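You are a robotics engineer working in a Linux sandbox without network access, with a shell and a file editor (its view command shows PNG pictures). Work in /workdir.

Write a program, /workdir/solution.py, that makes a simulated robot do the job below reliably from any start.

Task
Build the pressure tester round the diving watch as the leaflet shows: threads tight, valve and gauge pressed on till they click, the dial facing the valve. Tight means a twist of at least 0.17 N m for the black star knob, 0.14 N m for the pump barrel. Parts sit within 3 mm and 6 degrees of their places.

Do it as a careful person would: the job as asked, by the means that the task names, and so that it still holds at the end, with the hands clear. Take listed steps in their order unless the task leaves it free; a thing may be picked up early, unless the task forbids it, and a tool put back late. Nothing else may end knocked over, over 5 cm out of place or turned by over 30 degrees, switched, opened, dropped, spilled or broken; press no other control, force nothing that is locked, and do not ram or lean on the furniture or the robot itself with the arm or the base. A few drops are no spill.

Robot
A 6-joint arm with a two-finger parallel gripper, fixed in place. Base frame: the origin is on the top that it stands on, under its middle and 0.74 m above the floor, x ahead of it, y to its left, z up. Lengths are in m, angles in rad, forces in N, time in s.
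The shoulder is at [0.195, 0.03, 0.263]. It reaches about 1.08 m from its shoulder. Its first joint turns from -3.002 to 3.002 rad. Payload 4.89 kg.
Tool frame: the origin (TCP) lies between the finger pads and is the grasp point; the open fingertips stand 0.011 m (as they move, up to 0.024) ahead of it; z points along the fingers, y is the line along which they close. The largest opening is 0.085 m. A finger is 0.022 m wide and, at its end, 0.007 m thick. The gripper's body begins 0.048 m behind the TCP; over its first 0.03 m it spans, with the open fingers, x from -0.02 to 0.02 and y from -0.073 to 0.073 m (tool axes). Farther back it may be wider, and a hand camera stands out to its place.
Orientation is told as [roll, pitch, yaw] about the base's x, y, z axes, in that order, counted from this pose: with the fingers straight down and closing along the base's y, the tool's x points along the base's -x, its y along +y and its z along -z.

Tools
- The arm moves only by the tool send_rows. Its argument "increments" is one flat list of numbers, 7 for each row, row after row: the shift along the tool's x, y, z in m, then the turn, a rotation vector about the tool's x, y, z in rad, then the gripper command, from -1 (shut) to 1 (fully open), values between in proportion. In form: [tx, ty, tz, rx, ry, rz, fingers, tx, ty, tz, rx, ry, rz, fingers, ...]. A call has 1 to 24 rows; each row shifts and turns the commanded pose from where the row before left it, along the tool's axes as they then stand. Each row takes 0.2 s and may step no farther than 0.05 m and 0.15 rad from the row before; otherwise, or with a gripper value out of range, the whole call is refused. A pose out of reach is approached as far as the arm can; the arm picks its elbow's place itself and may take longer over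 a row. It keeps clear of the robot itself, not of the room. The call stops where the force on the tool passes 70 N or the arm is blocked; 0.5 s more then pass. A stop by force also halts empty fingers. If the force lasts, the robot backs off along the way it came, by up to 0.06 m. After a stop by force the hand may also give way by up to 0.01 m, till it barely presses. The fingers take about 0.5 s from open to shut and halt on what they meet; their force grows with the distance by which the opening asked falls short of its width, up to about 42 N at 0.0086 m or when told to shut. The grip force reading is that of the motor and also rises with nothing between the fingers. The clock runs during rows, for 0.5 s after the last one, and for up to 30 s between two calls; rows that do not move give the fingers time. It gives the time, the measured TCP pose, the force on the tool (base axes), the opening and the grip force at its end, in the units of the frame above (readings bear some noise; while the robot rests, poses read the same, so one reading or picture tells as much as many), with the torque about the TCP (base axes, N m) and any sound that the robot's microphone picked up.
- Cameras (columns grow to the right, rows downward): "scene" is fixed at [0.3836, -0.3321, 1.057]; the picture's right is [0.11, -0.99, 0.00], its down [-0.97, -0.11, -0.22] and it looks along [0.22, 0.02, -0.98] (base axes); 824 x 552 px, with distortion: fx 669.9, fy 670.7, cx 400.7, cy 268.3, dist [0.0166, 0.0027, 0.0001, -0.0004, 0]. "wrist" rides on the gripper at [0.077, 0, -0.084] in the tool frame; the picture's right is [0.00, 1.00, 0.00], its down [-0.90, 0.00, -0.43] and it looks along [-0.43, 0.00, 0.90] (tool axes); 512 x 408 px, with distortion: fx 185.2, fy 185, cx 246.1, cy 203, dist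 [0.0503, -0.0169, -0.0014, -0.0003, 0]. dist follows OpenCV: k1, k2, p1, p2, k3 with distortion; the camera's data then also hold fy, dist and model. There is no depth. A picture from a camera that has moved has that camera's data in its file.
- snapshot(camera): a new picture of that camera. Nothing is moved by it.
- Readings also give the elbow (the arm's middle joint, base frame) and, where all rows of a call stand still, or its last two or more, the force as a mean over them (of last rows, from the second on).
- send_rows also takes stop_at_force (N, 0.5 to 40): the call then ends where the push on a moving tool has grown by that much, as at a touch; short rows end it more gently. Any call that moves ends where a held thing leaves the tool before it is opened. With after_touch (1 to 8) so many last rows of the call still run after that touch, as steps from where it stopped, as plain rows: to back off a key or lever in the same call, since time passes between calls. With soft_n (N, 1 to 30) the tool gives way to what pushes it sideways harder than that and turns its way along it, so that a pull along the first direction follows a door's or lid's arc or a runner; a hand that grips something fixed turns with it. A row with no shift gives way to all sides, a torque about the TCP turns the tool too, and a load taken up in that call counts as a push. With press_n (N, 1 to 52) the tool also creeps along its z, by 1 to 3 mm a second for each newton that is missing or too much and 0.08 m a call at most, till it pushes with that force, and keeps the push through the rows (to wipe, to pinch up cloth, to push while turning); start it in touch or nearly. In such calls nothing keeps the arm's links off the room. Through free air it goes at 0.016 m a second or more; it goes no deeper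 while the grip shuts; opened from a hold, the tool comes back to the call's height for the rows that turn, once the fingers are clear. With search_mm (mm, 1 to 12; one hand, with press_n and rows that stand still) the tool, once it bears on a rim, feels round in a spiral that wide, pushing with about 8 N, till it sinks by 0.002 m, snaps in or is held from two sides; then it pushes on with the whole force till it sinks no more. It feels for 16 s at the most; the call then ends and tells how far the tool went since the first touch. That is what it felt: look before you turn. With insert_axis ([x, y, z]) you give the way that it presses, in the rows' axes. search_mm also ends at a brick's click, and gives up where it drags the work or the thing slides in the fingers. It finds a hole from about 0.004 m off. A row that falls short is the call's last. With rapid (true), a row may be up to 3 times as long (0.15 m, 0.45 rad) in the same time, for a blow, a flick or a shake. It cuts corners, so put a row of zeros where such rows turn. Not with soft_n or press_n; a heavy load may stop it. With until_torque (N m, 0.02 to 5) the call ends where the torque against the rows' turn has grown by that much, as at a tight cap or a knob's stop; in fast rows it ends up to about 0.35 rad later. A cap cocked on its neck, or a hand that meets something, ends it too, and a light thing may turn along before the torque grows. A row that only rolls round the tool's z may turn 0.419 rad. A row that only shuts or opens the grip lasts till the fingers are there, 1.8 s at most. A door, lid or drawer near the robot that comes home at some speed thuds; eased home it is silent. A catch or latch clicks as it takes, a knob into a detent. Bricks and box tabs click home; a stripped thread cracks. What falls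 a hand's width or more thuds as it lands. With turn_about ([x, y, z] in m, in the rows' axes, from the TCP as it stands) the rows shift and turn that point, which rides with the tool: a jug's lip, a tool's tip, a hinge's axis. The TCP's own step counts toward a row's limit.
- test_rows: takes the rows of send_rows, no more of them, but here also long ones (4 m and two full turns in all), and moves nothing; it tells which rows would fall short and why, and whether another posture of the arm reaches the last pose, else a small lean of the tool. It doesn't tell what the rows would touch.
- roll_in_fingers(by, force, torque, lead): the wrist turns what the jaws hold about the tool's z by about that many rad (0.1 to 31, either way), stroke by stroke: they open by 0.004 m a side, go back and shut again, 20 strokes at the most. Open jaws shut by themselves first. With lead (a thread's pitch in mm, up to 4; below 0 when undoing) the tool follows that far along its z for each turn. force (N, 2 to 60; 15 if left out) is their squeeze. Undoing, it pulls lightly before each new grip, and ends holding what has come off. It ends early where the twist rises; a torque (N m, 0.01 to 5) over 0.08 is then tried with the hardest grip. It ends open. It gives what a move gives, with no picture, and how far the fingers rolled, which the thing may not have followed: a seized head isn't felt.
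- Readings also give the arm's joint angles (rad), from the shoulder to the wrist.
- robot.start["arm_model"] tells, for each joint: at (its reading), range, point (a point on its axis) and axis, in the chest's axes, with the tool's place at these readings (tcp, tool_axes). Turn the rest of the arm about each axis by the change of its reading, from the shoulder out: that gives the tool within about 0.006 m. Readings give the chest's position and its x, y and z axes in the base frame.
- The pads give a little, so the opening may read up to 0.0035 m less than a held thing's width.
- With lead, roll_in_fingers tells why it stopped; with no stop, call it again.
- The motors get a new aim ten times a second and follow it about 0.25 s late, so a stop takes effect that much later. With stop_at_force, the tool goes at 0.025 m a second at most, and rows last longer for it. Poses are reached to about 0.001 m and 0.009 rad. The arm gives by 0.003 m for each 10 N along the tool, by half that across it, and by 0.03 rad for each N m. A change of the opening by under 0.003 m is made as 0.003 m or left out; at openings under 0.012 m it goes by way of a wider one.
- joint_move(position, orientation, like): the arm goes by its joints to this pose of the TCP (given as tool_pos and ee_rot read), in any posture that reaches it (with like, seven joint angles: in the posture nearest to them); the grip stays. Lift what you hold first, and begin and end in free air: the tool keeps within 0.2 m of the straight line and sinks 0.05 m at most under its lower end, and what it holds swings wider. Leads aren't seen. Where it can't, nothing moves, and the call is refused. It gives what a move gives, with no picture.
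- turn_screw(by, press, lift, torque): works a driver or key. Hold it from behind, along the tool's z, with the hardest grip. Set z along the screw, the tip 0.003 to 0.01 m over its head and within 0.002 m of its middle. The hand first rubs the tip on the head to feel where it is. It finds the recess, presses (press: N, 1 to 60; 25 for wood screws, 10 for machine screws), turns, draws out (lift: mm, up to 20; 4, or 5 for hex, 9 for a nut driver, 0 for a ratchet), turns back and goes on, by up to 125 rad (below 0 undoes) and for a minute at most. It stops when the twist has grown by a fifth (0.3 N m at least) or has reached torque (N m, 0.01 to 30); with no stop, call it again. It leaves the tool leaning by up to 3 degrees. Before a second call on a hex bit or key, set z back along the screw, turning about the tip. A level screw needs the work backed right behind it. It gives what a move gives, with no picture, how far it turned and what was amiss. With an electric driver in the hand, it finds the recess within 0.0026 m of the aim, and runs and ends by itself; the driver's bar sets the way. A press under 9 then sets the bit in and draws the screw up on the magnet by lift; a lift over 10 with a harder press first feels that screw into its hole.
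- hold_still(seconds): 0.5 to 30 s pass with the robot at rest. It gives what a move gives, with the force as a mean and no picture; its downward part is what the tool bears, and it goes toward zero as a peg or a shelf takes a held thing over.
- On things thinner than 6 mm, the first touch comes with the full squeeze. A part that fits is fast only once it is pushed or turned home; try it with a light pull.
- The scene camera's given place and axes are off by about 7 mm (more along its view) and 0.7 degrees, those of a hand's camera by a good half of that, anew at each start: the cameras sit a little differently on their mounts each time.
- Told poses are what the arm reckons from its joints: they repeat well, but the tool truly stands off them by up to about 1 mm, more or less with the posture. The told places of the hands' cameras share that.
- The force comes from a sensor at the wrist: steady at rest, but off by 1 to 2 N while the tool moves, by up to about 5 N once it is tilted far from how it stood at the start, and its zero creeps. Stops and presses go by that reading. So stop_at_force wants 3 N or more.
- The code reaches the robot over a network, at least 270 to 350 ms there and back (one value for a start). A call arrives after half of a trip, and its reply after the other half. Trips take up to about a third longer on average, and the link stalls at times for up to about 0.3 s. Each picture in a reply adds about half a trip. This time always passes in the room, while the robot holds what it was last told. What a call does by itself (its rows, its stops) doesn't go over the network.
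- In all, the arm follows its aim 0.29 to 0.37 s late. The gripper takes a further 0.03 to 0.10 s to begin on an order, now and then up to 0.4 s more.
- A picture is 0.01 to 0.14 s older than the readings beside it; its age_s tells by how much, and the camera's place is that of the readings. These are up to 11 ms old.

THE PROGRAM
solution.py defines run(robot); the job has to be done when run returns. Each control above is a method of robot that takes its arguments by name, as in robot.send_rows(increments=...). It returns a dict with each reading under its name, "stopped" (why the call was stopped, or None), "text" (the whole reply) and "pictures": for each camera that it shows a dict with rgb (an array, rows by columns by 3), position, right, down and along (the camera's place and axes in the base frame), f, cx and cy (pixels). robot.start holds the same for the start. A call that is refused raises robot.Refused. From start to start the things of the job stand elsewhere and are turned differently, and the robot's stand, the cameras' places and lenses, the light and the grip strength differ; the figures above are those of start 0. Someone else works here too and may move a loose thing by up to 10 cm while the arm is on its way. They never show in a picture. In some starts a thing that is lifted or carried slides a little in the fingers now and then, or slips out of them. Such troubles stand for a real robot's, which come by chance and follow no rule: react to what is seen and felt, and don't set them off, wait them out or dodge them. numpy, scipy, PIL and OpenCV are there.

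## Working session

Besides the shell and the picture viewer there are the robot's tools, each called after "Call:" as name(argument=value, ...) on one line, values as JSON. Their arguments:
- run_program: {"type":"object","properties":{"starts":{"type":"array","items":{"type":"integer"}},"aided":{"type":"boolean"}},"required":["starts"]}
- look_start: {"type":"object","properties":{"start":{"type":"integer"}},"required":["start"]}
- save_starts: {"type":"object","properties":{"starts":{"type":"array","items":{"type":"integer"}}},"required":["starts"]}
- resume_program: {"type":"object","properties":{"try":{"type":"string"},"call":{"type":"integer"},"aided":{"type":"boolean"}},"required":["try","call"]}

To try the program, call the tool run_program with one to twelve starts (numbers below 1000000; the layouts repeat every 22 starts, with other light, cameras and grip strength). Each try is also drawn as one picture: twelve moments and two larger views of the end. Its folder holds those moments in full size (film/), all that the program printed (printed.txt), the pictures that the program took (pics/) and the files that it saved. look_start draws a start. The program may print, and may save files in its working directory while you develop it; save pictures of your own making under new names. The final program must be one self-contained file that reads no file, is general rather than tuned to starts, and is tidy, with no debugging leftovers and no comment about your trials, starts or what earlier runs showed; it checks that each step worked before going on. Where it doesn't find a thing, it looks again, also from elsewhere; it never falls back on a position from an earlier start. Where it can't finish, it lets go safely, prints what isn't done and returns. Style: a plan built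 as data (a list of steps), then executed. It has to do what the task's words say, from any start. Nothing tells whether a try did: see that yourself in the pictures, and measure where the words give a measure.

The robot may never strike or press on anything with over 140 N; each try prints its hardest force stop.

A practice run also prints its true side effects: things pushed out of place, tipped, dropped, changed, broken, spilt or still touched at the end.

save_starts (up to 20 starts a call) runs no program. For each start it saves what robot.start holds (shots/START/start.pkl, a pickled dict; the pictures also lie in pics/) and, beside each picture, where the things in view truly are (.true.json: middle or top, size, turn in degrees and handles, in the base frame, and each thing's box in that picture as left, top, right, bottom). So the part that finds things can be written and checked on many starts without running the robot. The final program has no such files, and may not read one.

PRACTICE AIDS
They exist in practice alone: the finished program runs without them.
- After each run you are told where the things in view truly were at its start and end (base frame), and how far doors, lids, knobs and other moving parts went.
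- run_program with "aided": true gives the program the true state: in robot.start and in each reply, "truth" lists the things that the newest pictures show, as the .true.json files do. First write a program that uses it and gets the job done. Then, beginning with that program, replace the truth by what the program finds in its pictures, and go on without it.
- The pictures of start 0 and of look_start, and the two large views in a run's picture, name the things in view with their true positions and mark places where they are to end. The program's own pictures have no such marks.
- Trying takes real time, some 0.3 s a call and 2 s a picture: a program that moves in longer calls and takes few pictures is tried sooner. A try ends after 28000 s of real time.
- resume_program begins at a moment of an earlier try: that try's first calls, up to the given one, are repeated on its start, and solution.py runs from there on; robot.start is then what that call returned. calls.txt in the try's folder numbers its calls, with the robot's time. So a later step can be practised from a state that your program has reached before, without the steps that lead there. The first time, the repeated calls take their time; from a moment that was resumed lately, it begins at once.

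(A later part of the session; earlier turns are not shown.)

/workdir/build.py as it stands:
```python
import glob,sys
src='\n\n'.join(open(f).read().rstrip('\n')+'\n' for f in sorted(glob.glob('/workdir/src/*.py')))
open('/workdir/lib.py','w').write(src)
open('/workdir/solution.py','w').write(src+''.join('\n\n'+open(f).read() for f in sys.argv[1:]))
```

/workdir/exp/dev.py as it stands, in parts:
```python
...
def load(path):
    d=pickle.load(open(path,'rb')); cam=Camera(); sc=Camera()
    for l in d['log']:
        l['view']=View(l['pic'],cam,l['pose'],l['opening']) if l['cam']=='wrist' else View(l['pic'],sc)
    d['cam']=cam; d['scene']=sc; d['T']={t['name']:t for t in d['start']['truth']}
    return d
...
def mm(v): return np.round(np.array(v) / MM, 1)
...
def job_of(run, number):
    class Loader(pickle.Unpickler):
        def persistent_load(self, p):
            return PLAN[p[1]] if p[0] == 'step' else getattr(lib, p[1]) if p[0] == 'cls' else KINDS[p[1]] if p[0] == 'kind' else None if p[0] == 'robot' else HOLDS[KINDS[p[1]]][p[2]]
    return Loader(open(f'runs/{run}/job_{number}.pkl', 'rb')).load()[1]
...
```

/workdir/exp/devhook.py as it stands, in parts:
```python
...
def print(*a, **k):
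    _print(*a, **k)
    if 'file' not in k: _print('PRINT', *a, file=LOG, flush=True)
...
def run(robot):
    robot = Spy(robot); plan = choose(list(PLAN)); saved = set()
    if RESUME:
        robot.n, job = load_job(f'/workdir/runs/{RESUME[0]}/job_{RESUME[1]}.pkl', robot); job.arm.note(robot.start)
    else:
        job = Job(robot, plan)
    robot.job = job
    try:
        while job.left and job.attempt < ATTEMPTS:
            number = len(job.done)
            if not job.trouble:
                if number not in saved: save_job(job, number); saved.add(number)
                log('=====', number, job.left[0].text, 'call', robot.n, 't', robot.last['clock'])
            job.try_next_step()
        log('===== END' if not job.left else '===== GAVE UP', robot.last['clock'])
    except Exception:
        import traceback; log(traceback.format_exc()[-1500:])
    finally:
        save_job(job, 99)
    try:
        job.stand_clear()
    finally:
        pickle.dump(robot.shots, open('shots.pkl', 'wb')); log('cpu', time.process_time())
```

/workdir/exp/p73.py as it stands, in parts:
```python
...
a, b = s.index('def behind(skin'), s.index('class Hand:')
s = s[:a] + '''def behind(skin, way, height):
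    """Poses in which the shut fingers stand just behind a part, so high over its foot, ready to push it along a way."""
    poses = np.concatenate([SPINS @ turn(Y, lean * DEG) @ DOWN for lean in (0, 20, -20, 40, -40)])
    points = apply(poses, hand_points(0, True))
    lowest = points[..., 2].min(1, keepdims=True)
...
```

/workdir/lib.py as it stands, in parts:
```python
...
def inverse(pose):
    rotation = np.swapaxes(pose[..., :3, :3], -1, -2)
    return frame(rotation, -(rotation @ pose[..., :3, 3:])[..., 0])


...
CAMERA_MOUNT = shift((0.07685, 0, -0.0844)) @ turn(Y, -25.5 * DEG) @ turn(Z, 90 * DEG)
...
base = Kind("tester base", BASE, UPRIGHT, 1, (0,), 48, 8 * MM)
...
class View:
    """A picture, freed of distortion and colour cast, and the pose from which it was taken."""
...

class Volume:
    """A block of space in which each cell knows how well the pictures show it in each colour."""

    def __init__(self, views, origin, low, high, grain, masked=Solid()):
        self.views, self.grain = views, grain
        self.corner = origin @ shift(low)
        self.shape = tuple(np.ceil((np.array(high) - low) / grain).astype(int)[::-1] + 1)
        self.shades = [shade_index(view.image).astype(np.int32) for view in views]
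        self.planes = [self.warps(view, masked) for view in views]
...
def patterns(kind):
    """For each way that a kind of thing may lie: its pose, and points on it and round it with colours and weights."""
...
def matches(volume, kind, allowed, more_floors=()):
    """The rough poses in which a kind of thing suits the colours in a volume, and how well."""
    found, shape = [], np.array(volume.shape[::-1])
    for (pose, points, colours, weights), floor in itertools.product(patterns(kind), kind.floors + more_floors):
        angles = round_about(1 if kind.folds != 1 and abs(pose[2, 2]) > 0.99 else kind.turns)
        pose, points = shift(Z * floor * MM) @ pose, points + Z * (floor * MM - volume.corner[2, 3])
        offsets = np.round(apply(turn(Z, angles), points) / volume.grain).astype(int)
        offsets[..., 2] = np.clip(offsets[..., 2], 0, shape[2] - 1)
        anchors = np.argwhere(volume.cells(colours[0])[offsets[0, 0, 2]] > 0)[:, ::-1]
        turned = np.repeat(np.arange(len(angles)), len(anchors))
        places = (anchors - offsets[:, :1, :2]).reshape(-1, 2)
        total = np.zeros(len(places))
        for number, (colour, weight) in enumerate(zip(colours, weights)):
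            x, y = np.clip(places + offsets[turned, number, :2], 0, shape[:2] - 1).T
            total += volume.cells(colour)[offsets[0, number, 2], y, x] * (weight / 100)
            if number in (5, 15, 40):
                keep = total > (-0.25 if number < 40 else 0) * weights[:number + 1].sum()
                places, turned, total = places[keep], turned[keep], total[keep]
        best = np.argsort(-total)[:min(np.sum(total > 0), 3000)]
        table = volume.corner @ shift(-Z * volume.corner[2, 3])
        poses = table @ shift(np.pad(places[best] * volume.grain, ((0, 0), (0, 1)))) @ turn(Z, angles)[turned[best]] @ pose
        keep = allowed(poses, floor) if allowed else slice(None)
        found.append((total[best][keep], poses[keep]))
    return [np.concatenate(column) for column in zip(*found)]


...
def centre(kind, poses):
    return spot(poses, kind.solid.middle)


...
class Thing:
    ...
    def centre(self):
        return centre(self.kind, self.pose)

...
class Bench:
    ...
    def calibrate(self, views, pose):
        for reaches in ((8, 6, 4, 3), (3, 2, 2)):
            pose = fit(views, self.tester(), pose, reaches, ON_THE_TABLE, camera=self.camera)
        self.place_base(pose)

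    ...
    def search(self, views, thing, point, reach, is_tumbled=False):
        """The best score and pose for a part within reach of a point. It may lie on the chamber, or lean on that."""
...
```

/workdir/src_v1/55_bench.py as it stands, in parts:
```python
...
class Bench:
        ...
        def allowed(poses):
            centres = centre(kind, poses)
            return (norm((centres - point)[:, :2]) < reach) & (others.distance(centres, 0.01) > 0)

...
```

```bash
cd /workdir; for s in 141 152 153; do echo "== $s"; tail -12 runs/030_start$s/log.txt | cut -c1-170; tail -5 runs/030_start$s/printed.txt | cut -c1-300; ls runs/030_start$s | tr '\n' ' '; done; free -m
```

```text
== 141
353 snap 128
354 send 19  t864 [798.  217.4 159.1] F [ 0.   1.2 -1.5] T [-0.12, 0.08, 0.05] o 85.1 0.1  
355 snap 129
356 send 24  t871 [783.5 263.8 169.3] F [ 0.3  1.2 -0.9] T [-0.17, 0.07, 0.03] o 85.1 0.1  
357 send 15  t875 [777.4 293.4 158.7] F [ 0.4  0.7 -0.8] T [-0.14, 0.08, -0.01] o 85.1 0.0  
358 snap 130
359 send 15  t880 [700.5 273.6 158.5] F [ 0.1  1.7 -0.8] T [-0.28, 0.0, -0.09] o 85.1 0.1  
360 snap 131
361 send 6  t882 [752.4 244.1 171.9] F [ 0.   1.9 -0.5] T [-0.28, 0.03, 0.0] o 85.1 0.0  
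362 snap 132
363 send 19  t888 [749.1 209.7 166.6] F [ 0.1  0.9 -1.4] T [-0.07, 0.02, 0.01] o 85.1 0.1  
364 snap 133
lay the black ring round the boss: the fingers did not shut on the black seal ring as they should
lay the black ring round the boss: dropped for practice
lay the black ring round the boss: the black seal ring has been moved
lay the watch on the stand: dropped for practice
calls.txt film film.png job_0.pkl job_1.pkl job_2.pkl job_3.pkl log.txt pics printed.txt shots.pkl solution.py == 152
251 snap 66
252 send 19  t540 [ 290.6 -352.5  159.6] F [0.1 0.6 1.1] T [-0.01, 0.02, 0.0] o 84.8 0.1  
253 snap 67
254 send 14  t544 [ 310.9 -428.5  158.9] F [-1.   0.4 -0.5] T [-0.04, -0.12, -0.02] o 84.8 0.0  
255 snap 68
256 send 24  t550 [ 262.2 -440.3  169.5] F [-1.4  0.1 -0.6] T [-0.02, -0.21, -0.03] o 84.8 0.0  
257 send 15  t554 [ 234.6 -449.   158.8] F [-1.5 -0.8 -0.8] T [0.1, -0.23, 0.0] o 84.8 0.1  
258 snap 69
259 send 5  t557 [ 240.3 -396.4  174.8] F [-0.4 -0.2  0. ] T [0.03, -0.07, 0.02] o 84.8 0.2  
260 snap 70
261 send 19  t562 [ 222.2 -368.6  167.9] F [0.1 0.  0.9] T [0.03, 0.03, 0.02] o 84.8 0.1  
262 snap 71
set the stand into the boss: dropped for practice
lay the watch on the stand: dropped for practice
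calls.txt film film.png job_0.pkl job_1.pkl job_2.pkl job_3.pkl log.txt pics printed.txt shots.pkl solution.py == 153
220 send 8  t486 [ 235.4 -454.6  169.5] F [-0.3  1.   0.1] T [-0.16, -0.05, -0.02] o 85.2 0.0  
221 snap 62
222 send 19  t492 [ 230.7 -395.3  159.2] F [-0.3 -1.6 -0.3] T [0.17, -0.06, 0.01] o 85.2 0.0  
223 snap 63
224 send 15  t496 [ 175.2 -451.2  159.2] F [-1.9  0.6  0.3] T [-0.08, -0.22, -0.01] o 85.2 0.0  
225 snap 64
226 send 11  t500 [ 202.7 -499.5  159.1] F [-0.8  1.1 -0.1] T [-0.14, -0.11, -0.07] o 85.2 0.0  
227 snap 65
228 send 5  t502 [ 241.7 -447.9  173.4] F [ 0.   0.8 -1. ] T [-0.11, -0.01, -0.01] o 85.2 0.1  
229 snap 66
230 send 19  t508 [ 221.9 -420.2  168.1] F [-1.1 -0.3  0.8] T [0.08, -0.13, 0.08] o 85.2 0.1  
231 snap 67
lay the black ring round the boss: dropped for practice
lay the watch on the stand: dropped for practice
calls.txt film film.png job_0.pkl job_1.pkl job_2.pkl job_3.pkl log.txt pics printed.txt shots.pkl solution.py                total        used        free      shared  buff/cache   available
Mem:            3984         288        3765          13         108        3695
Swap:              0           0           0
```

```bash
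cd /workdir && cat > exp/t82.py <<'E'
from dev import *
import resource, json
def pics(run, camera, first, last):
    files = sorted((f for f in glob.glob(f'runs/{run}/pics/*wrist.png') if not os.path.basename(f).startswith('000_')), key=lambda f: int(os.path.basename(f).split('_')[0]))
    V=[]
    for f in files[first:last]:
        v=View(dict(json.load(open(f[:-3]+'json')),rgb=cv2.imread(f)[...,::-1]),camera); v.tool=v.told@inverse(CAMERA_MOUNT); V.append(v)
    return V
if __name__=='__main__':
    resource.setrlimit(resource.RLIMIT_AS,(3500<<20,3500<<20))
    run=sys.argv[1]; j=job_of(run,3); b=j.bench; V=pics(run,b.camera,-6,None)
    t=next(p for p in b.parts if p.kind is watch); t.pose=None
    point=np.array(eval(sys.argv[2])); t0=time.time()
    b.calibrate(V,b.base.pose)
    print('rss',resource.getrusage(0).ru_maxrss>>10)
    try:
        q,p=b.search(V,t,point,0.13,True); print(q,mm(centre(watch,p)))
    except MemoryError:
        import traceback; print(traceback.format_exc()[-900:])
    print('rss',resource.getrusage(0).ru_maxrss>>10,time.time()-t0)
E
python3 exp/t82.py 030_start152 "(0.28,-0.39,0)"; grep -h "^cpu" runs/030*/log.txt; cat src/10_solid.py | sed -n 1,206p | grep -n -A32 "def distance"
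```

```text
rss 147
0.5875421669301935 [ 313.8 -377.5   12.3]
rss 2369 63.10184383392334
cpu 119.811470495
cpu 242.196366815
cpu 546.632614183
cpu 174.660579856
cpu 233.666886475
cpu 257.649876094
cpu 887.767935046
45:    def distance(self, points, cap):
46-        """The distance of each point from the solid, negative inside it and no more than cap."""
47-        flat = points.reshape(-1, 3)
48-        result = np.full(len(flat), float(cap))
49-        if not len(flat):
50-            return result.reshape(points.shape[:-1])
51-        x, y, z = np.ascontiguousarray(flat.T)
52-        near = self.within(np.array([x.min(), y.min(), z.min()]) - cap, np.array([x.max(), y.max(), z.max()]) + cap)
53-        lows, highs = near.bounds()
54-        for pose, size, is_box, low, high in zip(near.poses, near.sizes, near.boxes, lows - cap, highs + cap):
55-            index = np.flatnonzero((z < high[2]) & (x > low[0]) & (x < high[0]) & (y > low[1]) & (y < high[1]))
56-            local = np.abs(pose[:3, :3].T @ (flat[index] - pose[:3, 3]).T)
57-            if is_box:
58-                beyond = local - size[:, None]
59-            else:
60-                radius = np.hypot(local[0], local[1])
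61-                across = np.maximum(radius - size[0], size[1] - radius) if size[1] else radius - size[0]
62-                beyond = np.stack([across, local[2] - size[2]])
63-            gap = np.sqrt((np.maximum(beyond, 0) ** 2).sum(0)) + np.minimum(beyond.max(0), 0)
64-            result[index] = np.minimum(result[index], gap)
65-        return result.reshape(points.shape[:-1])
66-
67-    def cast(self, origin, rays):
68-        """For rays from an origin: how far each goes till it meets a piece, and which piece that is."""
69-        origin = np.broadcast_to(origin, rays.shape).reshape(-1, 3).T.astype(np.float32)
70-        flat = rays.reshape(-1, 3).T.astype(np.float32)
71-        depth, piece = np.full(flat.shape[1], np.inf, np.float32), np.full(flat.shape[1], NOTHING)
72-        back = inverse(self.poses).astype(np.float32)
73-        with np.errstate(all="ignore"):
74-            for number, (pose, size, is_box) in enumerate(zip(back, self.sizes.astype(np.float32), self.boxes)):
75-                start, way = pose[:3, :3] @ origin + pose[:3, 3:], pose[:3, :3] @ flat + np.float32(2e-6)
76-                slabs = slice(0, 3) if is_box else slice(2, 3)
77-                middle, half = -start[slabs] / way[slabs], np.abs(size[slabs, None] / way[slabs])
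```

```bash
cd /workdir && cat > exp/p75.py <<'E'
from exp.sub import sub
sub('45', '''    found, shape = [], np.array(volume.shape[::-1])
    for (pose, points, colours, weights), floor in itertools.product(patterns(kind), kind.floors + more_floors):
''', '''    found, shape = [], np.array(volume.shape[::-1])
    ways_to_lie = list(itertools.product(patterns(kind), kind.floors + more_floors))
    for (pose, points, colours, weights), floor in ways_to_lie:
''')
sub('45', '''        keep = allowed(poses, floor) if allowed else slice(None)
''', '''        keep = np.flatnonzero(allowed(poses, floor) if allowed else np.ones(len(poses)))[:MOST_POSES // len(ways_to_lie)]
''')
sub('45', '''class Volume:''', '''MOST_POSES = 300000


class Volume:''')
E
python3 -m exp.p75; sed -i "s/log('cpu', time.process_time())/log('cpu', time.process_time(), 'rss', __import__('resource').getrusage(0).ru_maxrss >> 10)/" exp/devhook.py; python3 build.py exp/devhook.py; python3 exp/t82.py 030_start152 "(0.28,-0.39,0)"
for s in 132 137; do echo "== $s"; awk '/===== 6 /{f=1} f' runs/030_start$s/log.txt | grep -v -E "^[0-9]+ (snap|send)|^> " | cut -c1-190 | head -24; done
```

```text
rss 147
0.5875421669301935 [ 313.8 -377.5   12.3]
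rss 427 61.27533936500549
== 132
===== 6 set the lip seal into the cylinder call 312 t 674.4
located seal 0.8 [ 424.4 -165.5   14.3] err [0.4 0.5 0.3] tilt 0.2 true 0
TAKE lean 0 hold 0 at [ 0.  23.2 31.4] cost 2.02 open 29.3 29.3 tilts [0, 0] to [ 524.1 -358.5  101.2] tilt 0
reached 0.79 [-0.4 -0.2 -0.4] [ 0.4  0.2 -0. ]
in hand [ 0.8 -0.9  0.3] [-0.8 -1.1  0. ] [0.66 0.76] err [0.3 0.5 0.6] tilt 0.8 true 0
INJECTED DROP seal 0.5 -2
PRINT set the lip seal into the cylinder: dropped for practice
looked round seal 0.74 err [ 0.4 -0.3  0.2] tilt 146.8 true 149 [(array([ 538., -237.,   21.]), 149)]
located seal 0.73 [ 538.4 -237.1   21. ] err [ 0.4 -0.1  0. ] tilt 147.8 true 149
inspected 0.43 [ 0.1 -0.2] 0.0 err [ 0.3  0.3 -0.2] tilt 0.0 true 0 yaw 28 z 0.067
inspected 0.45 [0.6 0.3] 2.5 err [ 1.1  0.1 -0. ] tilt 1.1 true 0 yaw -177 z 0.067
located seal 0.72 [ 538.6 -236.9   21.4] err [0.6 0.1 0.4] tilt 147.2 true 149
TAKE lean -98 hold 2 at [-11.5   0.    0.8] cost 2.85 open 75.8 75.8 tilts [53, 52] to [ 546.1 -142.1   17.2] tilt 45
reached 0.68 [ 0.3  0.  -0.3] [ 0.1  0.  -0.1]
PRINT set the lip seal into the cylinder: the fingers did not shut on the orange lip seal as they should
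inspected 0.41 [0.3 0.3] 0.1 err [0.2 0.3 0.3] tilt 0.1 true 0 yaw 28 z 0.067
inspected 0.42 [0.8 0.4] 5.6 err [1.  0.7 0.1] tilt 3.8 true 0 yaw -177 z 0.067
located seal 0.73 [ 538.4 -236.3   19.4] err [ 0.4 -0.3  0.4] tilt 151.7 true 153
TAKE lean -98 hold 2 at [-13.7   0.   -2. ] cost 6.50 open 66.8 75.8 tilts [56, 52] to [ 546.1 -142.1   17.2] tilt 45
reached 0.78 [ 0.2 -0.3  0.9] [ 0.2  0.2 -0.1]
PRINT set the lip seal into the cylinder: the fingers did not shut on the orange lip seal as they should
inspected 0.42 [0.3 0. ] 0.3 err [-0.1  0.5  0. ] tilt 0.3 true 0 yaw 28 z 0.067
inspected 0.42 [0.8 0.5] 6.5 err [0.9 1.  0.2] tilt 5.1 true 0 yaw -177 z 0.067
located seal 0.72 [ 537.6 -236.4   19.2] err [ 0.6 -0.4  0.2] tilt 151.8 true 153
== 137
===== 6 set the lip seal into the cylinder call 350 t 761.0
located seal 0.72 [  85.  -313.7    6. ] err [-1.   0.3 -0. ] tilt 0.7 true 0
TAKE lean 22 hold 0 at [ 1.  23.2 33.9] cost 2.30 open 29.3 29.3 tilts [22, 22] to [ 238.5 -449.6  101.2] tilt 0
reached 0.73 [ 0.9 -0.4  0.3] [0.  0.2 0. ]
in hand [ 1.6 -0.1  0.7] [ 2.1 -0.3  1. ] [0.26 0.68] err [-0.1  0.2  1. ] tilt 2.0 true 1
INJECTED DROP seal 0.82 -9
PRINT set the lip seal into the cylinder: dropped for practice
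looked round seal -1  [(array([ 147., -793.,   11.]), 171)]
SURVEY leaflet 0.6 boards [0.79, 0.67, 0.79, 0.66] mount [-0.5  2.7  0.8] [-0.   0.1 -0.2]  seal:75/1 lid:63/1 knob:78/1 knob:76/1 knob:70/1 valve:78/1 gauge:56/3 barrel:64/0 plunger:65/0
located seal 0.74 [ 146.5 -792.7   10.5] err [-0.5  0.3 -0.5] tilt 170.4 true 171
inspected 0.6 [ 0.5 -0.4] 0.4 err [-1.   0.4 -0.4] tilt 0.4 true 0 yaw -119 z 0.067
inspected 0.45 [ 0.9 -1.5] 3.4 err [-0.6  0.5 -1.8] tilt 2.0 true 0 yaw 178 z 0.067
located seal 0.72 [ 146.5 -793.    10.3] err [-0.5 -0.  -0.7] tilt 171.2 true 171
TAKE lean -120 hold 2 at [-12.6   0.   -5.8] cost 3.76 open 75.8 75.8 tilts [51, 60] to [ 270.3 -657.2   31. ] tilt 60
reached 0.76 [-0.2  0.2 -0.3] [ 0.2 -0.1  0.3]
PRINT set the lip seal into the cylinder: the fingers did not shut on the orange lip seal as they should
inspected 0.54 [0.4 0.1] 0.3 err [-0.9 -0.2  0.1] tilt 0.3 true 0 yaw -119 z 0.067
inspected 0.45 [ 0.9 -1.1] 4.0 err [-0.5  0.6 -1.4] tilt 3.1 true 0 yaw 178 z 0.067
located seal 0.74 [ 145.7 -793.5   10.2] err [-0.3  0.5  0.2] tilt 171.4 true 171
TAKE lean -120 hold 2 at [-12.6   0.   -5.8] cost 6.82 open 75.8 75.8 tilts [52, 60] to [ 270.3 -657.2   31. ] tilt 60
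reached 0.75 [-0.1 -0.4 -0.4] [-0.   0.3 -0. ]
PRINT set the lip seal into the cylinder: the fingers did not shut on the orange lip seal as they should
inspected 0.53 [0.4 0.5] 0.4 err [-0.9 -0.2  0.5] tilt 0.4 true 0 yaw -119 z 0.067
inspected 0.45 [ 1.  -1.3] 3.1 err [-0.5  0.4 -1.6] tilt 1.6 true 0 yaw 178 z 0.067
```

```bash
cd /workdir && for s in 132 137; do echo "== $s"; awk '/===== 6 /{f=1} f' runs/030_start$s/log.txt | grep -A2 "^reached" | grep send | cut -c1-130| head -16; done; grep -l "hold 2 at" runs/02*/log.txt | head -20; grep -h -A14 "located seal" runs/02[0-3]*/log.txt | grep "^TAKE" | grep -v "hold 0" | cut -c1-130
```

```text
== 132
328 send 1  t708 [ 446.1 -160.6   39.9] F [-0.1 -0.6  0.6] T [0.11, -0.07, 0.0] o 12.7 32.8  
329 send 4 {'stop_at_force': 8} t710 [ 446.1 -160.8   51.4] F [ 0.1 -0.7 -0.2] T [0.08, 0.0, -0.02] o 12.7 32.6  
384 send 1  t834 [ 545.5 -239.6   31.6] F [0.9 1.4 2.5] T [-0.24, -0.17, 0.24] o 50.8 2.0  
385 send 1  t835 [ 545.5 -239.5   31.5] F [0.6 1.1 2.3] T [-0.23, -0.22, 0.18] o 75.6 0.0  
418 send 1  t908 [ 545.1 -239.3   32.5] F [0.3 2.  2.5] T [-0.31, -0.28, 0.27] o 48.9 2.0  
419 send 1  t910 [ 545.1 -239.3   32.4] F [0.3 1.9 3.1] T [-0.33, -0.35, 0.26] o 67.2 0.1  
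452 send 1  t984 [ 545.3 -239.5   32.8] F [0.4 1.6 3.5] T [-0.28, -0.35, 0.21] o 50.8 1.4  
453 send 1  t985 [ 545.2 -239.5   32.7] F [0.3 1.5 3.1] T [-0.27, -0.35, 0.2] o 66.7 0.0  
486 send 1  t1060 [ 548.1 -233.9   31.7] F [3.  3.  4.9] T [-0.05, -0.21, 0.2] o 48.3 3.2  
487 send 1  t1061 [ 548.3 -233.9   30.8] F [1.  1.3 2.6] T [-0.06, -0.3, 0.22] o 76.4 0.0  
523 send 1  t1145 [ 546.8 -233.8   31.5] F [1.6 2.  2.7] T [-0.07, -0.24, 0.25] o 48.3 2.1  
524 send 1  t1147 [ 546.8 -233.8   31.4] F [1.4 1.8 2.5] T [-0.06, -0.25, 0.24] o 75.9 0.1  
560 send 1  t1233 [ 545.4 -234.8   31.1] F [1.4 1.8 2. ] T [-0.11, -0.19, 0.25] o 48.3 2.8  
561 send 1  t1234 [ 545.5 -234.8   31.1] F [1.3 1.7 1.7] T [-0.1, -0.17, 0.24] o 75.9 0.1  
594 send 1  t1312 [ 539.8 -242.    31.6] F [0.9 1.6 3. ] T [-0.23, -0.26, 0.2] o 50.5 2.5  
595 send 1  t1314 [ 540.1 -242.    31.6] F [0.6 1.6 3.3] T [-0.32, -0.33, 0.24] o 67.2 0.0  
== 137
369 send 1  t797 [ 107.1 -308.    34.1] F [ 1.2  0.2 -0.7] T [-0.05, 0.18, 0.07] o 9.9 28.9  
370 send 3 {'stop_at_force': 8} t799 [ 107.3 -307.7   46. ] F [ 1.1  0.1 -1. ] T [-0.03, 0.16, 0.06] o 9.9 29.0  
461 send 1  t1008 [ 157.4 -790.6   23.9] F [ 1.1  0.8 -0.9] T [-0.13, 0.2, 0.09] o 50.7 1.6  
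462 send 1  t1009 [ 157.4 -790.6   23.8] F [ 1.1  0.6 -1.2] T [-0.1, 0.16, 0.07] o 75.5 0.0  
496 send 1  t1086 [ 156.5 -790.8   23.7] F [ 0.6  0.8 -0.4] T [-0.09, 0.11, 0.09] o 48.3 1.9  
497 send 1  t1088 [ 155.6 -791.3   23.3] F [ 0.8  0.4 -1. ] T [-0.06, 0.1, 0.06] o 76.5 0.0  
531 send 1  t1163 [ 154.8 -791.9   24. ] F [1.5 0.9 1.2] T [-0.1, 0.07, 0.11] o 50.7 1.9  
532 send 1  t1164 [ 154.9 -791.8   22.9] F [ 0.7  0.9 -1. ] T [-0.1, 0.1, 0.11] o 75.5 0.0  
564 send 1  t1238 [ 154.2 -792.4   24.2] F [ 0.9 -0.5  0.5] T [-0.05, 0.09, 0.05] o 50.7 1.5  
565 send 1  t1240 [ 154.2 -792.    23.7] F [ 0.6  1.1 -0.9] T [-0.11, 0.07, 0.14] o 76.2 0.0  
599 send 1  t1317 [ 153.5 -792.7   23.4] F [ 0.7  0.9 -0.1] T [-0.1, 0.07, 0.12] o 50.3 2.3  
600 send 1  t1318 [ 153.5 -792.7   23.3] F [ 0.4  0.8 -0.9] T [-0.09, 0.08, 0.12] o 76.5 0.0  
634 send 1  t1399 [ 153.3 -791.8   23.5] F [ 0.2  0.4 -0.7] T [-0.07, 0.09, 0.08] o 49.0 1.7  
635 send 1  t1401 [ 153.3 -791.8   23.4] F [ 0.4  0.9 -1. ] T [-0.1, 0.1, 0.11] o 75.5 0.1  
669 send 1  t1484 [ 151.4 -792.7   23.1] F [ 0.5  0.5 -1. ] T [-0.05, 0.09, 0.07] o 49.3 1.6  
670 send 1  t1485 [ 151.4 -792.6   22.9] F [ 0.4  0.5 -0.8] T [-0.06, 0.08, 0.07] o 76.2 0.0  
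runs/020_start2/log.txt
runs/021_start31/log.txt
runs/021_start40/log.txt
runs/023_start50/log.txt
runs/023_start53/log.txt
runs/029_start134/log.txt
TAKE lean 60 hold 2 at [ 9.9  0.  21. ] cost 3.12 open 75.8 75.8 tilts [60, 60] to [603.3 213.3  39.9] tilt 120
TAKE lean 60 hold 2 at [14.1  0.  20. ] cost 3.81 open 75.8 75.8 tilts [60, 60] to [ 392.8 -385.1   39.9] tilt 120
```

```bash
cd /workdir && ls && wc -l src/*.py
```

```text
build.py
exp
lg
lib.py
lq
mont.py
pics
runs
shots
solution.py
src
src_v1
src_v2
src_v3
src_v4
src_v5
src_v6
start0
v
   118 src/00_head.py
   206 src/10_solid.py
   140 src/20_robot.py
   218 src/25_arm.py
    97 src/30_parts.py
   249 src/40_view.py
   149 src/45_search.py
   226 src/50_grips.py
   375 src/55_bench.py
   233 src/60_handling.py
   124 src/65_screwing.py
   339 src/70_job.py
  2474 total
```

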